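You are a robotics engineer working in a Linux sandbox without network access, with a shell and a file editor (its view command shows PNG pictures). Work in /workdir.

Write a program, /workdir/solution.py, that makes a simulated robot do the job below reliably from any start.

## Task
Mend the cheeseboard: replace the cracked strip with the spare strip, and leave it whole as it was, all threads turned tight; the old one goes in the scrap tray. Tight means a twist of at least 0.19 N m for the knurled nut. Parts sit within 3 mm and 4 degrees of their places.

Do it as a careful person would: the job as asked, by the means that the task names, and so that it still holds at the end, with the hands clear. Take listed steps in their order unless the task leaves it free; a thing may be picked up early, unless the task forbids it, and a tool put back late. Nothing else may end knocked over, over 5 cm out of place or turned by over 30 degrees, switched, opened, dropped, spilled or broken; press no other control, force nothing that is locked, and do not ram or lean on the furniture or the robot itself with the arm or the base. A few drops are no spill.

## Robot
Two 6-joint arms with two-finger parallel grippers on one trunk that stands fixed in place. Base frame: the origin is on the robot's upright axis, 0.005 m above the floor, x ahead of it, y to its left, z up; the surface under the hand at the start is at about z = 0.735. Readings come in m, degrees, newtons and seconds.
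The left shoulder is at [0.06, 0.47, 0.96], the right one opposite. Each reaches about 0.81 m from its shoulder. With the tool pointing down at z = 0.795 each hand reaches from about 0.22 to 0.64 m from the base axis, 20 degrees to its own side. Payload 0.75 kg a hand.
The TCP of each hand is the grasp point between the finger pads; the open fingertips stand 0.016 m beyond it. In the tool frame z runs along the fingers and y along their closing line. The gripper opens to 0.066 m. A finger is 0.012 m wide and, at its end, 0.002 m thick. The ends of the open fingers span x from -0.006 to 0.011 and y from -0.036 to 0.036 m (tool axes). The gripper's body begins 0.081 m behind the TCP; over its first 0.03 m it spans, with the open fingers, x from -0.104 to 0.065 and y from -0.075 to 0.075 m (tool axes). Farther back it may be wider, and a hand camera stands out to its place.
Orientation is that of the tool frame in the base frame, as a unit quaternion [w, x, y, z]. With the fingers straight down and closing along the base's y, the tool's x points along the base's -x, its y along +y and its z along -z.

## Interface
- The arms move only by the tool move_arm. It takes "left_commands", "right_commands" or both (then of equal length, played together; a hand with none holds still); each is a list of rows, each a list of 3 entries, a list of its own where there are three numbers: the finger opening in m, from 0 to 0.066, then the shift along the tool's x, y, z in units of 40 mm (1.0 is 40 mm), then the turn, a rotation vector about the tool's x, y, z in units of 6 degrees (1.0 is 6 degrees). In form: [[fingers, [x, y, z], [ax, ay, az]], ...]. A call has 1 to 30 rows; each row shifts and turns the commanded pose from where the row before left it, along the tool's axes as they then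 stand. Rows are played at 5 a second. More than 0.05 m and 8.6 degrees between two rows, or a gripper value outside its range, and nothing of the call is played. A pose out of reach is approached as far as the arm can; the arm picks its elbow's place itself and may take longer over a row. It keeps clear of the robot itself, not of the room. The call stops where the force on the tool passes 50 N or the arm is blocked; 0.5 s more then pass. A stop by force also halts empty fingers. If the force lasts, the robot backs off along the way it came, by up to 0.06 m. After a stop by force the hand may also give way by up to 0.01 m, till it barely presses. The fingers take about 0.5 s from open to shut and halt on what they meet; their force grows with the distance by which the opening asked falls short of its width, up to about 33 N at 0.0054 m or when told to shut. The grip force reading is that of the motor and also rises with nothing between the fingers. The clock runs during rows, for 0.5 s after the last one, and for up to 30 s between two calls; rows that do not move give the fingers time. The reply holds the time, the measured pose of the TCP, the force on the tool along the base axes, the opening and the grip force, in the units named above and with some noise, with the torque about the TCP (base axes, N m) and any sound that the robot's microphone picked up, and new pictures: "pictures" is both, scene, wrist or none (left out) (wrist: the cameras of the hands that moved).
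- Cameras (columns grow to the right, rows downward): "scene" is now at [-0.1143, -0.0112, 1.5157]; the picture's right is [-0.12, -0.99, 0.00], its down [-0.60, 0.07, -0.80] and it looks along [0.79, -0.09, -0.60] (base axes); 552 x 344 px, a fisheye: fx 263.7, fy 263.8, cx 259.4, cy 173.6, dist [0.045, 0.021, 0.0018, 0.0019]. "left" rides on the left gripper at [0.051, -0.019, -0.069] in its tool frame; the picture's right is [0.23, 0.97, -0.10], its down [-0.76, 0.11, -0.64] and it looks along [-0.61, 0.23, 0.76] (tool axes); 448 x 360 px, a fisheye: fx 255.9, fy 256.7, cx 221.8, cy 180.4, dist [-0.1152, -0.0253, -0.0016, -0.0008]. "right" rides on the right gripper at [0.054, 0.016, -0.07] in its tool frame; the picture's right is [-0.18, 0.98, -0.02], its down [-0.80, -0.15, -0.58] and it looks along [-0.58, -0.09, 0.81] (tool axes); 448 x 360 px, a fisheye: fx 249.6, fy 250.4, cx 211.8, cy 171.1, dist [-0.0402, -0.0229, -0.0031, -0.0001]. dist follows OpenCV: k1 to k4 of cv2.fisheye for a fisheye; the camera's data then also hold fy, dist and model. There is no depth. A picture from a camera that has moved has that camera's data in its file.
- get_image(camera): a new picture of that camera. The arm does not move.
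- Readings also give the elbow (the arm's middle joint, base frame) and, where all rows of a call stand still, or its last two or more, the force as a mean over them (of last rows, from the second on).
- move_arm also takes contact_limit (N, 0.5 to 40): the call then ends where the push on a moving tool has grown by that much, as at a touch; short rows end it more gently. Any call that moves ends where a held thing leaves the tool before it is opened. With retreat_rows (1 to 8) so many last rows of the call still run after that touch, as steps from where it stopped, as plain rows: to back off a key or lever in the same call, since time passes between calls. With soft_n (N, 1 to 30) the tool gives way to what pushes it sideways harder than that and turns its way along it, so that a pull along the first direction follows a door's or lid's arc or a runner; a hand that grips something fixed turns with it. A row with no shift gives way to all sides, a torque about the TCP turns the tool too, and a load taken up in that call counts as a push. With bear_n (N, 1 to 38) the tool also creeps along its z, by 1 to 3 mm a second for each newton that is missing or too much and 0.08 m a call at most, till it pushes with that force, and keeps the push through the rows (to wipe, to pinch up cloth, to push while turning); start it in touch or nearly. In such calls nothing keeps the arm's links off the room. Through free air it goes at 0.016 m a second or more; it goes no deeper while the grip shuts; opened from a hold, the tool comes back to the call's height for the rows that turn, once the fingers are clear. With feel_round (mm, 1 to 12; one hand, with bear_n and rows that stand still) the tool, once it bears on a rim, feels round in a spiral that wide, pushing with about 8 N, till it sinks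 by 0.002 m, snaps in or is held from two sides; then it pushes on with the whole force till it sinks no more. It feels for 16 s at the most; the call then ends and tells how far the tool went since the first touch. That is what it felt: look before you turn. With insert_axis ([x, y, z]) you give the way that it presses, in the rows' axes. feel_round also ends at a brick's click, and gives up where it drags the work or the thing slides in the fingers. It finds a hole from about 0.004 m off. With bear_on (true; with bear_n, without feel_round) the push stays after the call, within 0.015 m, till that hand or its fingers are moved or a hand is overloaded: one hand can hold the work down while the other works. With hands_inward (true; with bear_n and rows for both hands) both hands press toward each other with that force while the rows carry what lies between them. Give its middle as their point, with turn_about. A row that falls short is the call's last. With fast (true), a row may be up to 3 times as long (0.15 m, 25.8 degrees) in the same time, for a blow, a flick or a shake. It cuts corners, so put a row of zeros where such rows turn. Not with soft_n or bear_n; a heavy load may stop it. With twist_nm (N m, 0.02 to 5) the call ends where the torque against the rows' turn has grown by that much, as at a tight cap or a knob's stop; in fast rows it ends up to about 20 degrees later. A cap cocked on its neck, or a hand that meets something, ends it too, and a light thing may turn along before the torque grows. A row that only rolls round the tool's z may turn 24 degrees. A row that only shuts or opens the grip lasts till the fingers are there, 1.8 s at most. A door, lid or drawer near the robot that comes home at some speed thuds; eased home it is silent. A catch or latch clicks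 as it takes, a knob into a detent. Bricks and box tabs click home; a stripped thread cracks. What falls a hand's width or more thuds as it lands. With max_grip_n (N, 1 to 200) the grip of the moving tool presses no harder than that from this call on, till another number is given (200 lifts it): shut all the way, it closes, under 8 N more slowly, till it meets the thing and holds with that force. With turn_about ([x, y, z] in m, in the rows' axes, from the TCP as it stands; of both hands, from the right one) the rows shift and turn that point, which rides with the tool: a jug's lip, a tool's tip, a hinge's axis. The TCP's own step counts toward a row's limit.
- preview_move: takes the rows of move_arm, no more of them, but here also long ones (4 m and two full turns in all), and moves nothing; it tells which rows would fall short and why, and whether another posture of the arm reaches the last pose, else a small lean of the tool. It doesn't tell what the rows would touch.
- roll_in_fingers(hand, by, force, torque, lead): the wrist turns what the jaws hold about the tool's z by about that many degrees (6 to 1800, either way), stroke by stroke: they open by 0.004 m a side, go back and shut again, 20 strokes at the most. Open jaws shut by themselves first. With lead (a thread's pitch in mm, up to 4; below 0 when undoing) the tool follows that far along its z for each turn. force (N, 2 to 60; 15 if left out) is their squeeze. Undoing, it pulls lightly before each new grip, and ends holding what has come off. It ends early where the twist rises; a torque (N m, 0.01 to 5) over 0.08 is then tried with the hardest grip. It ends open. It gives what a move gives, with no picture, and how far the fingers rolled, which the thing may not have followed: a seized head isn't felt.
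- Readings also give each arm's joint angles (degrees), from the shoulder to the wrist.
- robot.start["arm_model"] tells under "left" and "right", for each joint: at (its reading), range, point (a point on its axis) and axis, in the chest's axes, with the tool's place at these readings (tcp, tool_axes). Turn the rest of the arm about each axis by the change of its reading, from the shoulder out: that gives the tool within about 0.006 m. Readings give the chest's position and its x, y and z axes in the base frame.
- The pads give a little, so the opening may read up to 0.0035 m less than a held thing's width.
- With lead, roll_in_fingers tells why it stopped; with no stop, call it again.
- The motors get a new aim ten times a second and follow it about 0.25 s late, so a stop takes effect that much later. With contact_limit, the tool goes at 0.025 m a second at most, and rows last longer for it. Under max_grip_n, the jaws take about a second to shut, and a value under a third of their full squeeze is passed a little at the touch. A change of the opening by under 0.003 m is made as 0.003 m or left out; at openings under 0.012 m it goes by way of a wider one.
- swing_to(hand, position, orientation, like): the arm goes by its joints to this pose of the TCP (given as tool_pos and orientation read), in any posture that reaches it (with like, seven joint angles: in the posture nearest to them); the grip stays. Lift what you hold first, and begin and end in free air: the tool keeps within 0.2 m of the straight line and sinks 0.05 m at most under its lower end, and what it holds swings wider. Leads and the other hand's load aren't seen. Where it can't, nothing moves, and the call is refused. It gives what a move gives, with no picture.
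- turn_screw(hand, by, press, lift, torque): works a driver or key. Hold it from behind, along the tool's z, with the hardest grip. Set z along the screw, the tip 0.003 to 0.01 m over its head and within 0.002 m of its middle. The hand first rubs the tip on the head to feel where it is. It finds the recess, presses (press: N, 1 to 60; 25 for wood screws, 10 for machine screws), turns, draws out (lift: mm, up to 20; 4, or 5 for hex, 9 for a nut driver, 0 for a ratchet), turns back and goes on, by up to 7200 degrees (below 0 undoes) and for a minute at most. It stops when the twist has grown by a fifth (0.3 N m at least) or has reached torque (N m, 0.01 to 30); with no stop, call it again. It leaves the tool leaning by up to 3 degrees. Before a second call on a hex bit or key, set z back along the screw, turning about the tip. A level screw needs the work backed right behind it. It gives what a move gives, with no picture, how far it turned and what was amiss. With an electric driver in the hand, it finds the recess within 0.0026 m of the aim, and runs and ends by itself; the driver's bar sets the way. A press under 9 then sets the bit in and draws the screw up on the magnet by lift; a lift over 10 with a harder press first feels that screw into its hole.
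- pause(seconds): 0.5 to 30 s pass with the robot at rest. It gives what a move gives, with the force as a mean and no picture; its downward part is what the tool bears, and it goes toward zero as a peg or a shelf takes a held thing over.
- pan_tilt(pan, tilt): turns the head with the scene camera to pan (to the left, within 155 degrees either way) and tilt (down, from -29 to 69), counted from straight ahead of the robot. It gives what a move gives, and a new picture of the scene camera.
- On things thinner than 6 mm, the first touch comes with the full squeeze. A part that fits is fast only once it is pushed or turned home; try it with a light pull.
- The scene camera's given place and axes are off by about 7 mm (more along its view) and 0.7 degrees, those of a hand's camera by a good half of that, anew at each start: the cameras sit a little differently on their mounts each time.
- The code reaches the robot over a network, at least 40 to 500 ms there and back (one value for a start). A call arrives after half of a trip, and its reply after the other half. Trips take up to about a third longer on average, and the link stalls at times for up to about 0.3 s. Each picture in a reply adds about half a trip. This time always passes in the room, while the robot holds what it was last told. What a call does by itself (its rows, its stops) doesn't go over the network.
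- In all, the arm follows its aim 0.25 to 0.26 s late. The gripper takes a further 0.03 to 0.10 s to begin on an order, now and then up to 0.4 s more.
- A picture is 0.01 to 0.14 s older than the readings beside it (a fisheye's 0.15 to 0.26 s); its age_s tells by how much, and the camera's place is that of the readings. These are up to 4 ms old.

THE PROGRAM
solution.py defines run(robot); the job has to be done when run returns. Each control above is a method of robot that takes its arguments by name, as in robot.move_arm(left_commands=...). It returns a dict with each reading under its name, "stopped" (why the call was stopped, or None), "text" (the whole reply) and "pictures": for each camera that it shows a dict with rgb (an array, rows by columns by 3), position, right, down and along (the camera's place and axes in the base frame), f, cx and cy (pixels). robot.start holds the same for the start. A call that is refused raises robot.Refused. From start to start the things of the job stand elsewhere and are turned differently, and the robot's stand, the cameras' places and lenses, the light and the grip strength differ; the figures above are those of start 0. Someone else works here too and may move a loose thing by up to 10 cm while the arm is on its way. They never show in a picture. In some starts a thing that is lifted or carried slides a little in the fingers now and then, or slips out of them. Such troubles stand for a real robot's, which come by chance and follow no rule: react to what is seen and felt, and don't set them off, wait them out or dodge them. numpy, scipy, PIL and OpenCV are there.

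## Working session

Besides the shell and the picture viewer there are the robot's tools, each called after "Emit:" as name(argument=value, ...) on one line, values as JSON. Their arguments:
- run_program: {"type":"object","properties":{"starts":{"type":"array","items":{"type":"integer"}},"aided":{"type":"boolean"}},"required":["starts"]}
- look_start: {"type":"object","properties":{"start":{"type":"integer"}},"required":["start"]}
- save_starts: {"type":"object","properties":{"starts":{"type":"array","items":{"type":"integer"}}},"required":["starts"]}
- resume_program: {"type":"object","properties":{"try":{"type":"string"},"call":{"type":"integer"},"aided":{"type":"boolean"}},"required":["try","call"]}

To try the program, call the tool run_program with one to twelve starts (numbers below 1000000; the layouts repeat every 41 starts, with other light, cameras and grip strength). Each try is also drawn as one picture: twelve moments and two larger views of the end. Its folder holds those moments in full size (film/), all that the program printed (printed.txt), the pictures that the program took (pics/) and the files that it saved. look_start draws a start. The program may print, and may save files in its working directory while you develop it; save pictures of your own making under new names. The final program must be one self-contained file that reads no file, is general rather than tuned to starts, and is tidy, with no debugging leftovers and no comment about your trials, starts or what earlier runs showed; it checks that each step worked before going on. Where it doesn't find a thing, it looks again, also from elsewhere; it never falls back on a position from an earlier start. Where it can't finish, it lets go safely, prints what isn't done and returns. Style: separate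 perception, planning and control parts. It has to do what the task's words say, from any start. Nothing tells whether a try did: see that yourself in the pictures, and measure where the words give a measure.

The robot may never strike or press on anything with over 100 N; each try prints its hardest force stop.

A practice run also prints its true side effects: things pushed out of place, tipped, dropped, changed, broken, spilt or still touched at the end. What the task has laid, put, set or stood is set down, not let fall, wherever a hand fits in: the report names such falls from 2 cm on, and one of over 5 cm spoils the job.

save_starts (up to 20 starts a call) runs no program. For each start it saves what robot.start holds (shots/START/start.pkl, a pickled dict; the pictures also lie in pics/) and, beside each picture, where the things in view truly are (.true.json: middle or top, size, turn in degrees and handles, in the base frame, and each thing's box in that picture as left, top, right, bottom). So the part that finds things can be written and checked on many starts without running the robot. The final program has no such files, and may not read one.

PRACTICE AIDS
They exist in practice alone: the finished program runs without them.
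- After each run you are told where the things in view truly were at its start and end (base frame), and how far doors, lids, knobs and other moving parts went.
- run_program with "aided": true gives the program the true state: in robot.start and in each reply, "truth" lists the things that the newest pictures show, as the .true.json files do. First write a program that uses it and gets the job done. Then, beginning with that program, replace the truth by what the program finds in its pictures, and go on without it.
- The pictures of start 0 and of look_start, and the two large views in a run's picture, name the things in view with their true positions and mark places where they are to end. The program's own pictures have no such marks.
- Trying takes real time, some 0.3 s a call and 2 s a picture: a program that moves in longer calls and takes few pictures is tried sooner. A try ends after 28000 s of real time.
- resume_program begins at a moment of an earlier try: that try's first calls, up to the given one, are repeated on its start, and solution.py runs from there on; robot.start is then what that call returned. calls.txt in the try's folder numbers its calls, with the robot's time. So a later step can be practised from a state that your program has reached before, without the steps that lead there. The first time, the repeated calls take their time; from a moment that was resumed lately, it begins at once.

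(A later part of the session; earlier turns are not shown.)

```bash
cd /workdir; cat src/e_job.py
```

```text
from d_ctl import *


class Hand(Arm):
    """An arm that looks, picks parts up and sets them down."""

    held, face, calibrated = None, 0, False

    @property
    def hold(self):
        """The tool's pose in the frame of the held part."""
        return inverse(self.world.pose(self.held)) @ self.pose

    def picture(self):
        self.play([self.command], pictures="wrist")
        self.check_grip()
        picture = Picture(self.side, self.reply["pictures"][self.side])
        if not self.calibrated:
            self.world.fit_fingers(picture)
            self.calibrated = True
        return picture

    def look(self, targets=None, jogged=True):
        if jogged:
            self.world.jog_board()
        self.world.take_in(self.picture(), self.held, targets)

    def check_grip(self):
        if self.held and self.opening < 14 * MM:
            name, self.held = self.held, None
            self.world.drop(name)
            raise Trouble(f"the {name} slipped out")

    def expect(self, fine, what):
        self.check_grip()
        if not fine:
            raise Trouble(f"the {self.side} hand was stopped in its {what}")

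    def travel(self, goal):
        self.anchor()
        self.expect(self.move(*plan_way(self.world, self.side, goal, self.held)), "travel")

    def rest(self):
        if apart(self.pose, rest_pose(self.side))[0] > 0.04:
            self.travel(rest_pose(self.side))

    def lift(self, height):
        self.expect(self.move(raised(self.world, self.side, self.pose, height), step=0.008, learn=0), "lift")

    def approach(self, goal, *targets):
        """Go to a pose, and see from there that things are still in their places."""
        self.travel(goal)
        self.look(targets)

    def settle(self, goal, within):
        """Come down onto a pose, again and again until the hand is true enough."""
        for _ in range(4):
            self.expect(not self.is_held_up, "way down")
            miss = (self.pose - goal)[:3, 3]
            if np.linalg.norm(miss[:2]) < within and abs(miss[2]) < 1.5 * MM:
                return
            self.hop(goal, 0.7)

    def shut_on(self, name):
        opening, grip = self.fingers, inverse(self.world.pose(name)) @ self.pose
        self.grip(0.0)
        if not -4.5 * MM < self.opening - width_in(name, grip) * self.world.scale < (8 if leans(name, grip) else 2) * MM:
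            self.grip(opening)
            raise Trouble(f"the fingers did not shut on the {name}")

    def take_over(self, name):
        """Note that a part now rides between the fingers, which have centred and straightened it unless they lean."""
        self.held, self.face = name, self.world.face(name)
        middle = shift(z=-HEIGHT[name] * self.world.scale / 2)
        local = inverse(self.pose) @ self.world.pose(name) @ middle
        sd = spread(1.5, 1, 3, 1)
        if not leans(name, inverse(local)):
            local[1, 3], sd = 0, spread(0.3, 0.3, 0.7, 0.5)
        if name not in NUTS:
            local[:3, :3] = rot(np.cross(local[:3, 0], unit(local[:3, 0] * (1, 0, 1)))) @ local[:3, :3]
        elif not self.face:
            local = local @ turn(z=heading(inverse(local)))
        self.world.put(name, self.side, local @ inverse(middle), sd)
        self.world.upset.discard(name)
        self.world.trusted.discard(name)

    def pick_up(self, name, grip, face):
        """Take a part that stands free by a grip with which it can be set down on that face."""
        world = self.world
        self.fingers = opening_for(name, grip)
        for height in (75 * MM, 35 * MM):
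            self.approach(shift(z=height) @ world.pose(name) @ grip, name)
        goal = world.pose(name) @ grip
        try:
            self.expect(self.move(shift(z=25 * MM) @ goal, goal, step=0.008), "way down")
            self.settle(goal, 1.5 * MM)
            self.look([])
            self.shut_on(name)
        except Trouble:
            world.miss(name)
            raise
        self.take_over(name)
        self.face = face
        self.lift(15 * MM)
        self.look()

    def pick_up_anyhow(self, name):
        self.pick_up(name, plan_free_grip(self.world, self.side, name), self.world.face(name))

    def lower(self, gap):
        """Let the held part down until it bears on something about that far below."""
        start = self.pose[2, 3]
        self.expect(self.move(shift(z=-gap) @ self.pose, step=0.004, learn=0), "way down")
        for extra in np.arange(1, 7) * 2.5 * MM:
            before = self.pose[2, 3]
            self.expect(self.slide((0, 0, -2.5 * MM)), "way down")
            if before - self.pose[2, 3] < 1 * MM and self.pose[2, 3] - (start - gap - extra) > 2.5 * MM:
                break
        self.slide((0, 0, 2.5 * MM))

    def release(self):
        self.grip(opening_for(self.held, self.hold))
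        name, self.held = self.held, None
        return name

    def set_down(self, rest, *targets):
        """Set the held part down in a resting pose."""
        world = self.world
        self.approach(shift(z=60 * MM) @ rest @ self.hold, *targets)
        self.expect(self.move(*(shift(z=z * MM) @ rest @ self.hold for z in (50, 10)), step=0.008), "way down")
        self.lower(world.pose(self.held)[2, 3] - rest[2, 3])
        name = self.release()
        world.lay(name, *world.place(name), spread(1, 0.7, 0.3, 0.7))
        self.lift((140 if self.face == ON_END else 55) * MM)
        self.look()

    def back_off(self):
        """After trouble, rise clear of the work."""
        if not self.held:
            self.grip(max(self.fingers, OPEN))
        near = np.linalg.norm((self.pose - self.world.pose("board"))[:2, 3]) < 0.15
        clear = self.world["bench"][0] + (ROD_TOP * self.world.scale + HEIGHT.get(self.held, 0) + 0.02 if near else 0.1)
        if self.pose[2, 3] < clear:
            self.lift(clear - self.pose[2, 3])


class Fitter(Hand):
    """A hand that takes the board apart and puts it together."""

    def outward(self, distance):
        """A level shift away from the shoulder.

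        Friction on the rods bends the soft arm outward in a push and inward in a pull,
        so a strip that is led on the other side of its bores cannot wedge itself.
        """
        return shift(*unit((self.pose[:3, 3] - self.links.shoulder)[:2]) * distance)

    def pull_off(self, name):
        """Take the top strip and draw it off the rods."""
        world, free = self.world, self.world.overlap(name) + 15 * MM
        self.fingers = OPEN
        [grip] = fitting_grips(world, name)
        self.approach(shift(z=free) @ world.pose(name) @ grip, "cradle")
        self.expect(self.move(*(shift(z=z) @ world.pose(name) @ grip for z in (free - 10 * MM, 0)), step=0.01), "way down")
        self.look()
        self.settle(world.pose(name) @ grip, 1 * MM)
        self.shut_on(name)
        self.take_over(name)
        self.draw_up()

    def head_picture(self):
        return Picture("scene", self.robot.get_image(camera="scene")["pictures"]["scene"])

    def draw_up(self):
        """Lead the held strip off the rods in short stages, while the head watches that the board stays down."""
        world, name, outward = self.world, self.held, [0.5, 1.5, 3, -0.5, 4.5]
        watch = BoardWatch(world, self.head_picture())
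        while (rise := self.rise_of(name)) < world.overlap(name) + 8 * MM:
            if not outward:
                self.slide_home()
                raise Trouble(f"the {name} jams on the rods")
            goal = shift(z=min(rise + 16 * MM, world.overlap(name) + 20 * MM)) @ world.seat(name) @ self.hold
            self.expect(self.move(self.outward(outward[0] * MM) @ goal, step=0.005, learn=0), "lift")
            lifted = watch.lift(self.head_picture())
            self.note("up", name, outward[0], world.off_seat(name) / MM, "lag", (goal - self.pose)[:3, 3] / MM, "lifted", lifted / MM)
            if lifted > 5.5 * MM or self.rise_of(name) < rise + 2 * MM:
                del outward[0]
                self.lower(max(lifted, 5 * MM))
                self.anchor()
                self.look()
        self.look()

    def aim(self, goal_of, within):
        """Bring the held part over a pose, looking at both before each correction."""
        bores = [(x, 0, -HEIGHT[self.held]) for x in ((0,) if self.held in NUTS else (-ROD_X, ROD_X))]
        for k in range(6):
            self.hop(goal_of() @ self.hold, 0.7 if k < 2 else 0.4)
            self.look(jogged=False)
            miss = apply(self.world.pose(self.held), bores) - apply(goal_of(), bores)
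            self.note("aim", miss.ravel() / MM)
            if np.linalg.norm(miss[:, :2], axis=1).max() < within * (1 + 0.15 * k) and miss[:, 2].min() > -2 * MM:
                return

    def enter_rods(self):
        """Get both bores of the held strip over the rods, after a look from aside, where it doesn't hide them."""
        world, name = self.world, self.held
        free = world.overlap(name)
        for x, y in np.array([(0, 0), (0, 0), (-1.7, 0), (1.7, 0), (0, 1.7), (0, -1.7)]) * MM:
            self.approach(world.seat(name) @ shift(30 * MM, -40 * MM, free + 18 * MM) @ self.hold, "cradle")
            self.expect(self.move(world.seat(name) @ shift(z=free + 15 * MM) @ self.hold), "approach")
            self.aim(lambda: world.seat(name) @ shift(x, y, free + 3 * MM), 0.6 * MM)
            gap = world.off_seat(name)[2] - free
            self.slide(*[(0, 0, -z) for z in np.linspace(0, gap + 6 * MM, 6)[1:]])
            self.look()
            tops = apply(inverse(world.seat(name)) @ world.pose(name), [(-ROD_X, 0, 0), (ROD_X, 0, 0)])
            self.note("depths", (free - tops[:, 2]) / MM)
            if tops[:, 2].max() < free - 3 * MM:
                return
        raise Trouble(f"the {name} does not go onto the rods")

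    def slide_home(self):
        """Lead the held strip down the rods and leave it in its seat."""
        world, name = self.world, self.held
        inward = [0.6, 1.5, 0, 2.5, -1, 3.5]
        while (rise := self.rise_of(name)) > 11 * MM:
            if not inward:
                raise Trouble(f"the {name} jams on the rods")
            goal = shift(z=rise - 10 * MM) @ self.outward(-inward[0] * MM) @ world.seat(name) @ self.hold
            self.expect(self.move(goal, step=0.004, learn=0), "way down")
            self.note("down", world.off_seat(name) / MM)
            if self.rise_of(name) > rise - 3 * MM:
                del inward[0]
                self.lift(4 * MM)
                self.anchor()
                self.look()
            elif self.rise_of(name) <= 11 * MM:
                self.look()
        self.lower(rise)
        world.put_on_rods(self.release())
        self.lift(world.overlap(name))
        self.look()

    def rise_of(self, name):
        return self.world.off_seat(name)[2]

    def sweep(self, strokes, azimuth, above=0.0, **options):
        """Swing the hand round a nut to an azimuth, following the thread if the fingers are shut."""
        world, start, rise = self.world, strokes.azimuth_of(self.pose), self.rise_of(strokes.name) + above
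        lead = 0 if self.fingers else PITCH * world.scale / (2 * np.pi)
        fast = strokes.tilt > -10 * DEG and not options and abs(azimuth - start) > 60 * DEG
        azimuths = np.linspace(start, azimuth, 2 + int(abs(azimuth - start) / ((15 if fast else 7.5) * DEG)))
        azimuths = np.r_[azimuths[1:-1], azimuth + np.array([0.5, 0.15, 0]) * (azimuths[-2] - azimuth)]
        path = [world.joints_for(self.side, strokes.tool(a, rise + lead * (a - start))) for a in azimuths]
        done = self.track(path, 0 if lead else 0.7, **({"fast": True} if fast else options))
        if lead:
            world.put_on_rods(strokes.name, rise + lead * (strokes.azimuth_of(self.pose) - start))
        return done

    def come_to_nut(self, strokes, azimuth):
        self.fingers = OPEN
        self.approach(strokes.tool(azimuth, 28 * MM), "cradle")
        goal = strokes.tool(azimuth, self.rise_of(strokes.name))
        self.expect(self.move(shift(z=18 * MM) @ goal, goal, step=0.008), "way down")

    def grip_nut(self, strokes, azimuth):
        """Take a new grip on a nut that is between the fingers."""
        self.grip(OPEN)
        self.anchor()
        self.expect(self.sweep(strokes, azimuth, 5 * MM), "swing")
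        self.look()
        self.settle(strokes.tool(azimuth, self.rise_of(strokes.name)), 1.5 * MM)
        self.shut_on(strokes.name)

    def comes_off(self, name):
        """Pull lightly on a held nut, and see whether it leaves the rod or the board comes along."""
        start, rise = self.pose, self.rise_of(name)
        self.move(raised(self.world, self.side, start, 8 * MM), step=0.003, learn=0)
        for _ in range(10):
            lifted = self.pose[2, 3] - start[2, 3]
            if lifted > 3 * MM:
                seen = self.world.rise_under_pull(self.picture(), name)
                self.note("pull", _, "rise", rise / MM, "seen", seen / MM, "hand", lifted / MM)
                if seen > max(self.world.overlap(name) + 1.5 * MM, rise + 4 * MM):
                    return True
                if seen - rise < min(3 * MM, lifted - 2.5 * MM) or lifted > 12 * MM:
                    break
            self.expect(self.slide((0, 0, 3 * MM)), "pull")
        self.move(start, step=0.003, learn=0)
        return False

    def unscrew(self, strokes):
        """Turn a nut off its rod, and end holding it."""
        world, name = self.world, strokes.name
        self.come_to_nut(strokes, strokes.first)
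        turns = (THREAD - self.rise_of(name) / world.scale) / PITCH
        for _ in range(int(11 * 2 * np.pi / strokes.span)):
            self.grip_nut(strokes, strokes.first)
            self.expect(self.sweep(strokes, strokes.last), "turn")
            turns -= strokes.span / (2 * np.pi)
            if turns < 0:
                self.take_over(name)
                if self.comes_off(name):
                    self.lift(8 * MM)
                    return
                turns = 0.7
                self.leave_on_rod()
        raise Trouble(f"the {name} does not come off")

    def leave_on_rod(self):
        self.world.put_on_rods(self.held, self.rise_of(self.held))
        self.held = None

    def start_thread(self, strokes):
        """Set the held nut on its rod and turn it until the thread has caught.

        A nut that seems to come off again is turned back and pulled once more, with the camera on another side.
        """
        world, name = self.world, self.held
        free, pressed = world.overlap(name), 3.5 * MM

        def over(azimuth, rise):
            return world.seat(name) @ shift(z=rise) @ turn(z=azimuth - heading(self.hold))

        azimuths = np.linspace(strokes.first, strokes.last, 2 + int(strokes.span / (23 * DEG)))
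        self.approach(over(strokes.last, free + 15 * MM) @ self.hold, "cradle")
        for ahead in np.array([0, 0, -2, 2]) * MM:
            along_view = shift(*unit(self.hold[:2, 0]) * ahead)
            self.aim(lambda: over(strokes.last, free + 2.5 * MM) @ along_view, 0.5 * MM)
            for stroke in (azimuths[-2::-1], azimuths[1:]):
                self.slide(*[(0, 0, -z) for z in np.linspace(0, self.rise_of(name) - pressed, 6)[1:]])
                self.expect(self.move(*(over(azimuth, pressed) @ self.hold for azimuth in stroke), learn=0), "turn")
                self.look()
                self.note("turned", self.rise_of(name) / MM)
                if not self.comes_off(name):
                    self.leave_on_rod()
                    return
        raise Trouble(f"the {name} does not catch the thread")

    def twist(self, name):
        """The torque against tightening, about the axis of a nut."""
        lever = self.pose[:3, 3] - self.world.pose(name)[:3, 3]
        return self.reply[self.side + "_ft_torque"][2] + np.cross(lever, self.reply[self.side + "_wrist_force"])[2]

    def draw_tight(self, strokes):
        """Turn a seated nut on in small steps; give the highest twist beyond the arm's own friction."""
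        start = strokes.middle + 20 * DEG
        self.grip_nut(strokes, start)
        self.grip(OPEN)
        for azimuth in (start + 12 * DEG, start):
            self.sweep(strokes, azimuth)
        idle, highest = self.twist(strokes.name), 0.0
        self.shut_on(strokes.name)
        for count in range(1, 9):
            if not self.sweep(strokes, start - 6 * DEG * count):
                break
            highest = max(highest, self.twist(strokes.name) - idle)
            self.note("tight", idle, self.twist(strokes.name) - idle)
            if count >= 3 and highest > 1.7 * TIGHT:
                break
        return highest

    def screw_down(self, strokes):
        """Run a nut that is between the fingers down its rod and tighten it."""
        name, tries = strokes.name, 0
        for _ in range(int(10 * 2 * np.pi / strokes.span)):
            self.grip_nut(strokes, strokes.last)
            if self.sweep(strokes, strokes.first, twist_nm=0.14):
                continue
            twist, tries = self.draw_tight(strokes), tries + 1
            self.grip(OPEN)
            self.look()
            self.note("seated", self.rise_of(name) / MM)
            if twist > TIGHT * (1.3 if tries < 4 else 1) and self.rise_of(name) < 2.5 * MM:
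                self.lift(25 * MM)
                return twist
            if tries == 5:
                break
        raise Trouble(f"the {name} does not get tight")

    def back_off(self):
        """After trouble, a held nut that is on its rod stays there, and a held strip is drawn off."""
        if self.held in NUTS and self.world.is_on_rods(self.held, -2 * MM):
            self.leave_on_rod()
        elif self.held and self.world.is_on_rods(self.held, -2 * MM):
            self.draw_up()
        super().back_off()


# ======================================================================================
# The job
# ======================================================================================

class Job:
    """The steps of the repair. Each one goes on from whatever state it finds, so it can be repeated."""

    # The rounds of a search: where the head looks, if at all, and how well a picture has to bear a thing out.
    ROUNDS = (None, 0.48), ((10, 50), 0.43), ((28, 58), 0.39), ((-12, 44), 0.35)
    TRIES = 10

    def __init__(self, robot):
        self.robot, self.world = robot, World(robot.start)
        self.left, self.right = Fitter(robot, self.world, "left"), Hand(robot, self.world, "right")
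        self.unplaced = set(self.world.lost)

    def use(self, hand):
        """Get the other hand out of the way."""
        (self.right if hand is self.left else self.left).rest()
        return hand

    def seek(self, hand, name, needed=World.SURE):
        """Look at a thing from well above; if it is lost, from several sides of where it should be."""
        world = self.world
        for view in plan_views(world, hand.side, world.middle(name)):
            if not self.use(hand).held:
                hand.fingers = WIDE_OPEN
            if name not in world.lost:
                return hand.approach(view, name)
            hand.travel(view)
            before = world.fork()
            world.search(hand.picture(), name, needed)
            self.confirm(before)
            if name not in world.lost:
                return

    def confirm(self, before):
        """Make sure of the parts that were found from afar; one that isn't there is lost as before."""
        world = self.world
        for name in world.loose_parts():
            if world.needs_close_look(name) and not self.left.held and not self.examine(name):
                world.mistaken.append(world.middle(name))
                world.lose(name, before)

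    def examine(self, name):
        """Look closely at a part that may have toppled; tell whether it is there."""
        world, left, sights = self.world, self.use(self.left), []
        left.fingers = WIDE_OPEN
        for view in plan_near_views(world, name):
            if possible(plan_way, world, "left", view, None):
                left.travel(view)
                picture = left.picture()
                sights.append((left.reply, picture))
        return world.tell_face(name, sights) if sights else name not in NUTS

    def find_lost(self):
        world = self.world
        self.confirm(world)
        for view, needed in self.ROUNDS:
            if view and world.lost:
                self.use(self.left).rest()
                reply = self.robot.pan_tilt(pan=view[0], tilt=view[1])
                self.unplaced -= world.spot(Picture("scene", reply["pictures"]["scene"]), needed)
            for name in list(world.things):
                if name in world.lost and not self.unplaced & {name, "cradle"}:
                    self.seek(self.right if world.middle(name)[1] < -0.08 else self.left, name, needed)
        if world.lost:
            raise Trouble("cannot find the " + ", ".join(sorted(world.lost)))

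    def survey(self, name):
        """See the board from several sides, which also shows how the arms and their cameras truly sit."""
        self.seek(self.right, name)
        for aside in (0, 30):
            self.use(self.left).approach(plan_close_view(self.world, aside), name)

    def park(self):
        world, left = self.world, self.left
        left.set_down(plan_parking(world, left.held, left.hold, left.face))

    def take_off(self, name):
        left = self.use(self.left)
        if self.world.is_fitted(name) and name in NUTS:
            left.unscrew(Strokes(self.world, name))
        elif self.world.is_fitted(name):
            left.pull_off(name)
        for _ in range(4):
            if left.held == name:
                return
            if left.held:
                self.park()
            self.make_room(name)
        raise Trouble(f"the {name} cannot be taken")

    def set_aside(self, name):
        self.take_off(name)
        self.park()

    def in_tray(self, name):
        world = self.world
        corners = apply(inverse(world.pose("tray")) @ world.pose(name), part_points(world, name))
        return world.things[name].parent == "bench" and np.all(np.abs(corners[:, :2]) < np.array(TRAY_HALF) * world.scale)

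    def into_tray(self, hand):
        return plan_scrap(self.world, hand.side, hand.held, hand.hold, hand.face)

    def scrap(self, name):
        """Bring a strip to the tray; where the left hand cannot reach that, by way of the bench and the right hand."""
        world, left, right = self.world, self.left, self.right
        if world.is_fitted(name) or not (right.held or self.in_tray(name) or possible(plan_free_grip, world, "right", name)):
            self.take_off(name)
        if left.held and possible(self.into_tray, left):
            left.set_down(self.into_tray(left), "tray")
        elif left.held:
            left.set_down(plan_relay(world, name, left.hold, left.face))
        if not right.held and not self.in_tray(name):
            self.use(right).pick_up_anyhow(name)
        if right.held:
            right.set_down(self.into_tray(right), "tray")
        if not self.in_tray(name):
            raise Trouble(f"the {name} is not in the tray")

    def fetch(self, name):
        """Take a part with the grip that fitting it needs, if need be after making room or righting it."""
        world, left = self.world, self.left
        for _ in range(12):
            if left.held:
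                self.park()
            face = world.face(name)
            grips = [righting_grip(name, face, world.scale)] if face else fitting_grips(world, name)
            if not possible(plan_grip, world, "left", name, grips):
                self.make_room(name)
                continue
            left.pick_up(name, plan_grip(world, "left", name, grips), face and righted(name, face))
            if not face:
                return
        raise Trouble(f"the {name} cannot be taken")

    def make_room(self, name):
        """Take up a part that lies badly or, if it is hemmed in, the neighbour that is most in the hand's way."""
        world = self.world
        grips = free_grips(world, "left", name, world.face(name))
        hand = apply(world.pose(name) @ grips[0], hand_points(opening_for(name, grips[0])))
        gaps = {other: clearance(hand, [box_of(world, other)]) for other in world.loose_parts()}
        gaps[name] = -1 if possible(plan_grip, world, "left", name, grips) else 5 * MM
        for other in sorted(gaps, key=gaps.get):
            if gaps[other] < 30 * MM and possible(plan_removal, world, other):
                return self.use(self.left).pick_up_anyhow(other)
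        raise Trouble(f"the {name} is hemmed in or out of reach")

    def fit_strip(self, name):
        left = self.use(self.left)
        if not self.world.is_fitted(name):
            self.fetch(name)
            left.enter_rods()
            left.slide_home()

    def fit_nut(self, name):
        left, strokes = self.use(self.left), Strokes(self.world, name)
        if self.world.is_fitted(name):
            left.come_to_nut(strokes, strokes.last)
        else:
            self.fetch(name)
            left.start_thread(strokes)
        print(f"The {name} is tight, at {left.screw_down(strokes):.2f} N m.")

    def inspect(self, name):
        """See that the scrapped strip lies in the tray and every other part sits in its place."""
        world, left = self.world, self.left
        self.seek(self.right, "tray")
        if not self.in_tray(name):
            self.scrap(name)
        self.use(left).approach(plan_close_view(world, 0), "cradle")
        for part in SEAT.keys() - {name}:
            if not world.is_fitted(part) or np.linalg.norm(world.off_seat(part)) > 3 * MM:
                raise Trouble(f"the {part} is not in its place")

    def steps(self):
        return ([(self.survey, "cradle")]
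                + [(self.set_aside, name) for name in (*NUTS, "handle", "maple")]
                + [(self.scrap, "cracked")]
                + [(self.fit_strip, name) for name in ("spare", "maple", "handle")]
                + [(self.fit_nut, name) for name in NUTS]
                + [(self.inspect, "cracked")])

    def attempt(self, step, name):
        """Do a step. After trouble, get clear and try again, now and then from the resting pose."""
        self.world.trusted.clear()
        for count in range(1, self.TRIES + 1):
            if count % 2:
                self.world.mistaken.clear()
            try:
                if count > 1:
                    self.left.back_off()
                    self.right.back_off()
                if count % 3 == 0:
                    self.use(self.left).rest()
                self.find_lost()
                return step(name)
            except (Trouble, self.robot.Refused) as trouble:
                if count == self.TRIES:
                    raise Trouble(trouble) from trouble
                print(f"Trying again, as {trouble}.")

    def withdraw(self):
        """Set down whatever the hands still hold, and take them clear of the work."""
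        for hand in sorted((self.left, self.right), key=lambda hand: hand.pose[2, 3]):
            for _ in range(4):
                try:
                    hand.back_off()
                    if hand.held:
                        self.park() if hand is self.left else hand.set_down(self.into_tray(hand), "tray")
                    hand.rest()
                    break
                except (Trouble, self.robot.Refused) as trouble:
                    print(f"The {hand.side} hand could not withdraw, as {trouble}.")


def run(robot):
    job = Job(robot)
    steps = job.steps()
    try:
        while steps:
            job.attempt(*steps[0])
            del steps[0]
        print("The board is mended and the cracked strip is in the tray.")
    except Trouble as trouble:
        undone = ", ".join(f"{step.__name__.replace('_', ' ')} ({name})" for step, name in steps)
        print(f"Stopped, as {trouble}. Not done: {undone}.")
    job.withdraw()
```

```bash
cd /workdir; ls; ls src v | head -120; ls runs | tail -8; ls runs/052_start76; tail -60 runs/052_start76/out.txt | cut -c1-220
```

```text
__pycache__
b.sh
ck.sh
dev.py
exp1.py
exp2.py
fin.sh
geomfit.py
hand.py
jt.py
kin.py
lagfit.py
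lg.py
mk.sh
mock.py
mockall.sh
mont.py
pics
plate.py
plate2.py
replay.py
rmock.py
rmock.sh
runs
shots
solution.py
src
src_v1
src_v2
src_v3
src_v4
src_v5
src_v6
src_v7
start0
strokes.py
truth.py
v
vis0.py
src:
a_geo.py
b_see.py
c_plan.py
d_ctl.py
e_job.py
x_ck.py
x_dev.py
x_e10.py
x_e11.py
x_e12.py
x_e13.py
x_e14.py
x_e15.py
x_e16.py
x_e3.py
x_e4.py
x_e5.py
x_e6.py
x_e7.py
x_e8.py
x_e9.py
x_jam.py
x_run.py
x_stop.py
x_thr.py

v:
022_start4
022_start5
022_start76
022_start9
a.png
a.txt
b.png
b.txt
b9.py
bare.py
by.py
c.png
c5.txt
c76.txt
cal.py
cal_022_start4.pkl
cal_022_start5.pkl
cal_022_start76.pkl
cal_022_start9.pkl
crop.py
cv.py
d78.pkl
d78.py
d82.py
d9.pkl
d9.py
d91.py
dm.py
dr.py
drift.py
drift2.py
drift3.py
drift4.npy
drift4.py
drift5.py
drift6.pkl
drift6.py
e1.py
e2.py
e3.py
e4.py
ed.py
ent.py
ev.py
evs.sh
f1.txt
f2.txt
ff.py
fg.py
final_a.py
final_b.py
final_c.py
fs.py
gb.py
gl.py
hand.png
lag2.npy
lag2.py
lag3.py
lag4.py
m.jpg
m.png
m.txt
m1.txt
m2.jpg
m2.txt
mall.txt
mo.py
mockall.txt
mont.py
mv.py
nb.py
nb2.py
ns.py
ns2.py
ns3.py
ns_035_start67.pkl
ns_040_start143.pkl
ns_040_start147.pkl
ns_040_start156.pkl
nv.py
o005.jpg
o008.jpg
o010.jpg
o012.jpg
o014.jpg
o016.jpg
o018.jpg
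o020.jpg
o1.txt
o2.txt
o3.txt
051_start213
051_start219
051_start220
052_start197
052_start41
052_start45
052_start61
052_start76
calls.txt
checks.pkl
events.pkl
film
film.png
log.pkl
o005.jpg
o008.jpg
o013.jpg
o016.jpg
o019.jpg
o024.jpg
o029.jpg
o032.jpg
o036.jpg
o041.jpg
o050.jpg
o057.jpg
o065.jpg
o073.jpg
o081.jpg
o088.jpg
o098.jpg
o109.jpg
o117.jpg
o122.jpg
o127.jpg
o135.jpg
o142.jpg
o149.jpg
o156.jpg
o165.jpg
o172.jpg
o185.jpg
o195.jpg
o202.jpg
o205.jpg
o208.jpg
o210.jpg
o213.jpg
o216.jpg
o218.jpg
o220.jpg
o222.jpg
o226.jpg
o232.jpg
o236.jpg
o238.jpg
o242.jpg
o250.jpg
o258.jpg
o267.jpg
o276.jpg
o286.jpg
o296.jpg
o305.jpg
o314.jpg
o328.jpg
o332.jpg
o335.jpg
o341.jpg
o348.jpg
out.txt
pics
printed.txt
solution.py
   face 1 330 [0.28] tilt 90 [202. 510. 754.]
348 t 876 lookl 0.5s ('far nut',) far nu:0.14 
PRINT Trying again, as the left hand has no clear way.
attempt:2220 fit_nut:2184 fetch:2153 make_room:2169 pick_up_anyhow:1742 pick_up:1726 approach:1686 travel:1675 plan_way:1367
PRINT Trying again, as the left hand has no clear way.
attempt:2218 rest:1679 travel:1675 plan_way:1367
PRINT Trying again, as the left hand has no clear way.
attempt:2220 fit_nut:2184 fetch:2153 make_room:2169 pick_up_anyhow:1742 pick_up:1726 approach:1686 travel:1675 plan_way:1367
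PRINT Trying again, as the left hand has no clear way.
attempt:2220 fit_nut:2184 fetch:2153 make_room:2169 pick_up_anyhow:1742 pick_up:1726 approach:1686 travel:1675 plan_way:1367
PRINT Trying again, as the left hand has no clear way.
attempt:2218 rest:1679 travel:1675 plan_way:1367
PRINT Trying again, as the left hand has no clear way.
attempt:2220 fit_nut:2184 fetch:2153 make_room:2169 pick_up_anyhow:1742 pick_up:1726 approach:1686 travel:1675 plan_way:1367
PRINT Trying again, as the left hand has no clear way.
attempt:2220 fit_nut:2184 fetch:2153 make_room:2169 pick_up_anyhow:1742 pick_up:1726 approach:1686 travel:1675 plan_way:1367
PRINT Trying again, as the left hand has no clear way.
attempt:2218 rest:1679 travel:1675 plan_way:1367
Traceback (most recent call last):
  File "solution.py", line 2220, in attempt
    return step(name)
  File "solution.py", line 2184, in fit_nut
    self.fetch(name)
    ~~~~~~~~~~^^^^^^
  File "solution.py", line 2153, in fetch
    self.make_room(name)
    ~~~~~~~~~~~~~~^^^^^^
  File "solution.py", line 2169, in make_room
    return self.use(self.left).pick_up_anyhow(other)
           ~~~~~~~~~~~~~~~~~~~~~~~~~~~~~~~~~~^^^^^^^
  File "solution.py", line 1742, in pick_up_anyhow
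    self.pick_up(name, plan_free_grip(self.world, self.side, name), self.world.face(name))
    ~~~~~~~~~~~~^^^^^^^^^^^^^^^^^^^^^^^^^^^^^^^^^^^^^^^^^^^^^^^^^^^^^^^^^^^^^^^^^^^^^^^^^^
  File "solution.py", line 1726, in pick_up
    self.approach(shift(z=height) @ world.pose(name) @ grip, name)
    ~~~~~~~~~~~~~^^^^^^^^^^^^^^^^^^^^^^^^^^^^^^^^^^^^^^^^^^^^^^^^^
  File "solution.py", line 1686, in approach
    self.travel(goal)
    ~~~~~~~~~~~^^^^^^
  File "solution.py", line 1675, in travel
    self.expect(self.move(*plan_way(self.world, self.side, goal, self.held)), "travel")
                           ~~~~~~~~^^^^^^^^^^^^^^^^^^^^^^^^^^^^^^^^^^^^^^^^
  File "solution.py", line 1367, in plan_way
    raise Trouble(f"the {side} hand has no clear way")
<run_path>.Trouble: the left hand has no clear way

The above exception was the direct cause of the following exception:

Traceback (most recent call last):
  File "solution.py", line 2343, in run
    if experiment(J,i): break
       ~~~~~~~~~~^^^^^
  File "solution.py", line 2374, in experiment
    J.attempt(J.fit_nut,name)
    ~~~~~~~~~^^^^^^^^^^^^^^^^
  File "solution.py", line 2223, in attempt
    raise Trouble(trouble) from trouble
<run_path>.Trouble: the left hand has no clear way

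PRINT step 3 <run_path>.Trouble: the left hand has no clear way
```

```bash
cd /workdir; grep -n "" runs/052_start76/out.txt | sed -n '/^[0-9]*:314 t/,/^[0-9]*:348 t/p' | cut -c1-240 | tail -70; cat replay.py | head -60; tail -25 runs/052_start76/printed.txt | cut -c1-250
```

```text
95:314 t 802 lookl 0.2s  tray:0.77 cradle:0.71 spare:0.67 mat:0.62 
96:323 tight 0.02 0.22 | F [2.2, -2.4, -5.7] [0.06, -0.08, 0.24] w 26.30
97:324 tight 0.02 0.21 | F [-2.2, 0.6, -8.6] [-0.06, -0.01, 0.24] w 26.00
98:325 tight 0.02 0.21 | F [0.8, -2.2, -4.7] [-0.06, 0.12, 0.23] w 25.80
99:326 tight 0.02 0.33 | F [0.6, 2.2, -4.6] [0.08, 0.17, 0.34] w 25.80
100:328 t 823 lookl 0.1s  cradle:0.71 spare:0.63 mat:0.62 
101:328 seated 1.18 | F [1.5, -1.0, -2.7] [0.08, 0.14, 0.03] w 39.80
102:PRINT The near nut is tight, at 0.33 N m.
103:EXP far nut false
104:332 t 834 lookl 0.1s ('far nut',) spare:0.56 mat:0.66 far nu:0.80 
105:335 t 838 lookl 0.2s ('far nut',) spare:0.67 mat:0.62 
106:      truth far nut d[80. 35. -3.] tilt0 yaw-72.0
107:PRINT Trying again, as the far nut is not seen in its place.
108:attempt:2220 fit_nut:2184 fetch:2155 pick_up:1726 approach:1687 look:1660 g:2319 take_in:2289 take_in:1130
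109:   find left far nut True moved [-84. -36.  -0.] yaw 0 face 0 support 0.62 scale 1.065
110:   face 0 0 [0.54] tilt 1 [197. 508. 749.]
111:   face 2 0 [0.46] tilt 179 [195. 509. 750.]
112:   face 1 0 [0.28] tilt 90 [200. 508. 754.]
113:   face 1 30 [0.66] tilt 90 [190. 511. 755.]
114:   face 1 60 [0.66] tilt 90 [191. 511. 755.]
115:   face 1 90 [0.67] tilt 90 [191. 511. 755.]
116:   face 1 120 [0.35] tilt 90 [199. 505. 754.]
117:   face 1 150 [0.31] tilt 90 [197. 504. 754.]
118:   face 1 180 [0.29] tilt 90 [202. 503. 754.]
119:   face 1 210 [0.29] tilt 90 [202. 504. 754.]
120:   face 1 240 [0.35] tilt 90 [202. 505. 754.]
121:   face 1 270 [0.34] tilt 90 [204. 505. 754.]
122:   face 1 300 [0.26] tilt 90 [203. 507. 754.]
123:   face 1 330 [0.28] tilt 90 [202. 510. 754.]
124:348 t 876 lookl 0.5s ('far nut',) far nu:0.14 
"""re-run the job on logged replies (same code) to get the event list"""
import sys,os; sys.path.insert(0,'src')
import x_run,pickle
d=sys.argv[1]; log=pickle.load(open(f'runs/{d}/log.pkl','rb'))
class R:
    class Refused(Exception): pass
    start=log[0][2]; i=0
    def __getattr__(s,n):
        def f(**k):
            s.i+=1; assert log[s.i][0]==n and set(k)==set(log[s.i][1]),s.i
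            return log[s.i][2]
        return f
os.makedirs(f'v/rp_{d}',exist_ok=True); os.chdir(f'v/rp_{d}'); x_run.run(R()); os.system(f'cp events.pkl ../../runs/{d}/; cd ..; rm -r rp_{d}')
The near nut is tight, at 0.33 N m.
Trying again, as the far nut is not seen in its place.
Trying again, as the left hand has no clear way.
Trying again, as the left hand has no clear way.
Trying again, as the left hand has no clear way.
Trying again, as the left hand has no clear way.
Trying again, as the left hand has no clear way.
Trying again, as the left hand has no clear way.
Trying again, as the left hand has no clear way.
Trying again, as the left hand has no clear way.
step 3 <run_path>.Trouble: the left hand has no clear way
```

```bash
cd /workdir; cat src/d_ctl.py; cat src/x_dev.py | head -120
```

```text
from c_plan import *


# ======================================================================================
# Control
# ======================================================================================

class Arm:
    """Moves one tool to true poses, making up for the friction in each joint."""

    def __init__(self, robot, world, side):
        self.robot, self.world, self.side = robot, world, side
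        self.links = world.links[side]
        self.reply = robot.start
        self.command = read_pose(robot.start, side)
        self.fingers = 0.066
        self.offset = np.zeros(6)
        self.adrift = True

    @property
    def q(self):
        return self.world.q[self.side]

    @property
    def pose(self):
        return self.world.pose(self.side)

    @property
    def opening(self):
        return self.world.opening[self.side]

    @property
    def is_held_up(self):
        return self.reply[self.side + "_wrist_force"][2] > 14

    def lead(self, q, way):
        """How far the aim has to lead each joint to keep it moving one way."""
        loads = self.links.loads(q)
        sag = np.array([0, 0.09, 0.3, 0, 0.05, 0]) + np.array([0, 0.151, 0, 0.6, 0.54, 0]) * loads
        friction = np.array([0.17, 0.47 + 0.073 * abs(loads[1]), 0.4, 0.17, 0.25, 0.17])
        return self.offset + (way * friction - sag) * DEG

    def play(self, commands, **options):
        """Send commanded poses as rows of move_arm; tell whether they ran without a stop."""
        aims = [self.command]
        for goal in commands:
            distance, angle = apart(aims[-1], goal)
            count = int(max(distance / 0.048, angle / (8.4 * DEG)) / (3 if options.get("fast") else 1)) + 1
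            aims += [between(aims[-1], goal, (k + 1) / count) for k in range(count)]
        for first in range(0, len(aims) - 1, 30):
            some = aims[first:first + 31]
            steps = [inverse(a) @ b for a, b in zip(some, some[1:])]
            rows = [[float(self.fingers), (step[:3, 3] / 0.04).round(7).tolist(),
                     (rotvec(step) / (6 * DEG)).round(7).tolist()] for step in steps]
            self.reply = self.robot.move_arm(**{self.side + "_commands": rows}, **options)
            self.command = some[-1]
            self.world.read(self.reply)
            if self.reply["stopped"] or "out of reach" in self.reply["text"]:
                self.command, self.adrift = self.links.forward(self.q), True
            if self.reply["stopped"]:
                return False
        return True

    def anchor(self):
        """Set the commanded pose afresh. Rows only add to it, and the robot shifts it at stops and touches."""
        command = self.links.forward(np.clip(self.q + self.lead(self.q, 0), self.links.LOW, self.links.HIGH))
        x, y, z, w = Rotation.from_matrix(command[:3, :3]).as_quat().tolist()
        try:
            self.reply = self.robot.swing_to(hand=self.side, position=command[:3, 3].tolist(),
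                                             orientation=[w, x, y, z], like=self.reply[self.side + "_joint angles"])
        except self.robot.Refused:
            return
        self.world.read(self.reply)
        self.command, self.adrift = command, bool(self.reply["stopped"])

    def track(self, path, learn=0.7, **options):
        """Lead the joints through a list of joint readings."""
        if self.adrift:
            self.anchor()
        commands, aim, at, way = [], self.links.solve(self.command), self.q, np.zeros(6)
        for q in path:
            moving = np.abs(q - at) > 0.03 * DEG
            way = np.where(moving, np.sign(q - at), way)
            at = np.where(moving | (way * (q - at) > 0), q, at)
            aim = np.where(way != 0, at + self.lead(q, way), aim)
            commands.append(self.links.forward(np.clip(aim, self.links.LOW, self.links.HIGH)))
        for command in commands[::-1]:
            distance, angle = apart(command, commands[-1])
            if distance > 15 * MM or angle > 0.3 * DEG:
                break
            command[:3, :3] = commands[-1][:3, :3]
        done = self.play(commands, **options)
        if done and not self.adrift and not self.is_held_up:
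            self.offset = np.clip(self.offset + learn * np.abs(way) * (at - self.q), -2.5 * DEG, 2.5 * DEG)
        return done

    def move(self, *goals, step=0.025, **options):
        return self.track(plan_line(self.world, self.side, self.pose, goals, step), **options)

    def hop(self, goal, learn):
        target, *above = (self.world.joints_for(self.side, shift(z=z * MM) @ goal) for z in (0, 12, 8, 5, 2.5))
        way = np.where(target - above[0] > -0.05 * DEG, 1, -1)
        self.track([above[0] - 0.4 * DEG * way] * 2 + [above[0] - 0.15 * DEG * way, *above, target], learn)

    def slide(self, *steps, **options):
        return self.play([shift(*step) @ self.command for step in steps], **options)

    def grip(self, opening, **options):
        self.fingers = opening
        self.play([self.command], **options)
from d_ctl import *
import pickle, time, traceback, copy
np.set_printoptions(precision=2,suppress=True,linewidth=220)
OUT=[]
def say(*a): OUT.append(' '.join(str(x) for x in a))
class Rec:
    def __init__(s,robot):
        s._r=robot; s.start=robot.start; s.Refused=robot.Refused; s.log=[('start',{},robot.start)]
    def __getattr__(s,n):
        def f(**k):
            r=getattr(s._r,n)(**k); s.log.append((n,k,r))
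            if r.get('stopped'): say('   STOP',len(s.log)-1,r['stopped'])
            ex=[l for l in r['text'].split('\n') if not l.startswith(('left_','right_','chest','head','clock','taken','left joints allow','right joints allow'))]
            if ex: say('   TEXT',len(s.log)-1,ex)
            return r
        return f
    def save(s):
        pickle.dump(s.log,open('log.pkl','wb')); open('out.txt','w').write('\n'.join(OUT)+'\n')
def overlay(W,pic,k=2):
    im=cv2.resize(pic.rgb[...,::-1],None,fx=k,fy=k,interpolation=cv2.INTER_CUBIC)
    o=W.outline(pic,list(W.things)) if W.things else {}
    for j,(n,rows) in enumerate(o.items()):
        if len(rows):
            for u in W.drawn(pic,{n:rows})[1]: cv2.circle(im,tuple(int(round(a*16)) for a in (u+.5)*k-.5),16,[(0,255,0),(255,255,0),(255,0,255),(0,255,255)][j%4],-1,cv2.LINE_AA,4)
    return im
def v6(T): return np.r_[T[:3,3]*1000,rotvec(T)/DEG]
def truth_init(W,start):
    tr={t['name']:t for t in start['truth'] if 'centre' in t}; r=tr['handle strip']
    W.assume('scale',[r['size'][0]/.22],[.01]); W.assume('bench',[tr['board cradle']['foot_top_z'][0]],[.003])
    W.put('cradle','bench',shift(*r['centre'][:2])@turn(z=r['yaw']*DEG),spread(3,0,0,1))
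    W.put('board','cradle',np.eye(4),spread(.3,.2,.05,.1))
    for n in('cracked','maple','handle','near nut','far nut'): W.put(n,'board',np.eye(4),spread(.2,.2,0,.1),SEAT[n])
def grasp(T,az,tilt): return T@turn(z=az*DEG)@turn(y=-tilt*DEG)@turn(x=np.pi)@shift(*-np.array(PINCH))
```

```bash
cd /workdir; cat src/x_run.py | cut -c1-220; sed -n '330,350p' runs/052_start76/calls.txt | cut -c1-160
```

```text
from e_job import *
import sys, pickle, traceback, copy, base64, zlib, time
np.set_printoptions(precision=2,suppress=True,linewidth=220)
CHECK=None
OUT=[]
def say(*a): OUT.append(' '.join(f'{x:.2f}' if isinstance(x,float) else str(x) for x in a))
def v6(T): return np.r_[T[:3,3]*1000,rotvec(T)/DEG]
class Rec:
    def __init__(s,robot):
        s._r=robot; s.start=robot.start; s.Refused=robot.Refused; s.log=[('start',{},robot.start)]; s.base=0
    @property
    def n(s): return s.base+len(s.log)-1
    def __getattr__(s,n):
        def f(**k):
            r=getattr(s._r,n)(**k); s.log.append((n,k,r))
            if r.get('stopped'): say('   STOP',s.n,r['stopped'])
            ex=[l for l in r['text'].split('\n') if not l.startswith(('left_','right_','chest','head','clock','taken','left joints allow','right joints allow','stop'))]
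            if any(ex): say('   TEXT',s.n,ex)
            return r
        return f
def overlay(W,pic,k=2):
    im=cv2.resize(pic.rgb[...,::-1],None,fx=k,fy=k,interpolation=cv2.INTER_CUBIC)
    o=W.outline(pic,W.known) if W.known else {}
    for j,(n,rows) in enumerate(o.items()):
        if len(rows):
            for u in W.drawn(pic,{n:rows})[1]: cv2.circle(im,tuple(int(round(a*16)) for a in (u+.5)*k-.5),16,[(0,255,0),(255,255,0),(255,0,255),(0,255,255)][j%4],-1,cv2.LINE_AA,4)
    return im
TN={'cradle':'board cradle','board':'rod strip','cracked':'cracked strip','spare':'spare strip','maple':'maple board strip','handle':'handle strip','near nut':'knurled nut','far nut':'knurled nut','mat':'repair parts boa
def true_of(W,r,name):
    c=[t for t in r.get('truth') or [] if t['name']==TN[name] and 'centre' in t]
    p=W.pose(name)[:3,3]
    return min(c,key=lambda t:np.linalg.norm(p-t['centre'])) if c else None
def note(self,*a):
    r=self.reply; s=self.side; say(self.robot.n,*a,'| F',r[s+'_wrist_force'],r[s+'_ft_torque'],'w',round(r[s+'_grip_width']*1000,1))
Hand.note=note
_take=World.take_in; CUR=[None]
def take_in(W,p,held,target=None):
    R=CUR[0]; r=R.log[-1][2]; n=R.n; t0=time.process_time()
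    try: return _take(W,p,held,target)
    finally:
        dt=time.process_time()-t0
        sup=[(k,W.support(p,k)) for k in W.known if W.things[k].parent not in('board','cradle')]
        say(n,'t',round(r['clock']),f'look{p.camera[0]} {dt:.1f}s',target or '',' '.join(f'{k[:6]}:{v:.2f}' for k,v in sup if v==v),'| hold %s'%v6(inverse(W.pose(held))@W.pose(p.camera)@shift(*PINCH)@turn(x=np.pi)) if he
        ex=[]
        for k in W.things:
            t=true_of(W,r,k)
            if t and k in HEIGHT:
                d=(W.middle(k)-t['centre'])/MM
                if np.abs(d).max()>9 or t['tilt']>1 or k==held: ex.append(f"{k} d{d.round()} tilt{t['tilt']} yaw{t['yaw']}")
        if ex: say('      truth',*ex)
        cv2.imwrite(f'o{n:03d}.jpg',overlay(W,p))
World.take_in=take_in
_find=World.find
def find(W,p,name,*a_,**k):
    a=W.middle(name); sc,T=_find(W,p,name,*a_,**k); V=T or W
    cv2.imwrite(f'o{CUR[0].n:03d}.jpg',overlay(V,p))
    say('   find',p.camera,name,bool(T),'moved',((V.middle(name)-a)/MM).round(),'yaw %.0f face %d'%(V.place(name)[1]/DEG,V.face(name)),'support %.2f'%V.support(p,name) if T else '','scale %.3f'%V.scale); return sc,T
World.find=find
import builtins
def print(*a):
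    say('PRINT',*a); builtins.print(*a)
    if str(a[0]).startswith('Trying'): say(' '.join(f'{x.name}:{x.lineno}' for x in traceback.extract_tb(sys.exc_info()[2])))
EV=[]; DEPTH_=[0]
def _rec(cls,name,args):
    f=getattr(cls,name)
    def g(s,*a,**k):
        if not DEPTH_[0] and CUR[0] is not None: EV.append((CUR[0].n,name,args(s,*a,**k)))
        DEPTH_[0]+=1
        try: return f(s,*a,**k)
        finally: DEPTH_[0]-=1
    setattr(cls,name,g)
_rec(World,'take_in',lambda s,p,h,t=None:(p.camera,h,t)); _rec(World,'search',lambda s,p,t,n:(p.camera,None,t)); _rec(World,'spot',lambda s,p,n:()); _rec(World,'lay',lambda s,n,*a:(n,)); _rec(World,'lose',lambda s,n,*a:(
_rec(World,'put_on_rods',lambda s,n,rise=None:(n,None if rise is None else rise-s.off_seat(n)[2])); _rec(Hand,'take_over',lambda s,n:(n,s.side))
def state(J):
    W=J.world
    return dict(W={k:v for k,v in W.__dict__.items() if k not in('things','links')},things={k:{a:b for a,b in t.__dict__.items() if a!='solids'} for k,t in W.things.items()},
      arms=[{k:v for k,v in a.__dict__.items() if k not in('robot','world','links','reply')} for a in (J.left,J.right)],J={k:v for k,v in J.__dict__.items() if k not in('robot','world','left','right')},n=J.robot.n)
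def restore(J,S):
    W=J.world; W.__dict__.update(S['W']); W.upset=W.__dict__.pop('fallen',W.upset); J.__dict__.update(S['J']); J.robot.base=S['n']
    for k,d in S['things'].items(): W.things[k]=Thing(k,d['parent'],d['anchor'],d['local']); W.things[k].__dict__.update(d)
    for a,d in zip((J.left,J.right),S['arms']): a.__dict__.update(d)
def experiment(J,i): return False
def run(robot):
    R=CUR[0]=Rec(robot)
    if CHECK: R.start={**R.start,**pickle.loads(zlib.decompress(base64.b64decode(START0)))}
    J=Job(R); first=0; checks={}
    try:
        if CHECK:
            first,S=pickle.loads(zlib.decompress(base64.b64decode(CHECK))); restore(J,S)
        for i,(f,*a) in enumerate(J.steps()):
            if i<first: continue
            checks[i]=pickle.dumps((i,state(J))); say('=== step',i,f.__name__,*a,'call',R.n,'t',R.log[-1][2].get('clock'))
            if experiment(J,i): break
            J.attempt(f,*a)
        else: J.withdraw()
        print('end',R.n)
    except Exception: say(traceback.format_exc()); print('step',i,traceback.format_exc().split('\n')[-2])
    finally:
        pickle.dump(R.log,open('log.pkl','wb')); pickle.dump(EV,open('events.pkl','wb')); pickle.dump(checks,open('checks.pkl','wb')); open('out.txt','w').write('\n'.join(OUT)+'\n')
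World.dbg=lambda W,f,y,s,T,n:say('   face',f,round(y/DEG),np.array(s),'tilt',round(np.arccos(T.pose(n)[2,2])/DEG),(T.middle(n)/MM).round())
330 828.4 s swing_to
331 833.1 s move_arm
332 834.0 s move_arm
333 835.4 s swing_to
334 837.0 s move_arm
335 837.9 s move_arm
336 839.2 s move_arm
337 841.2 s move_arm
338 842.1 s move_arm
339 843.0 s swing_to
340 848.6 s move_arm
341 849.6 s move_arm
342 851.3 s swing_to
343 855.8 s move_arm
344 856.7 s move_arm
345 863.1 s swing_to
346 872.6 s move_arm
347 875.4 s move_arm
348 876.3 s move_arm
349 877.9 s swing_to
350 879.6 s move_arm
```

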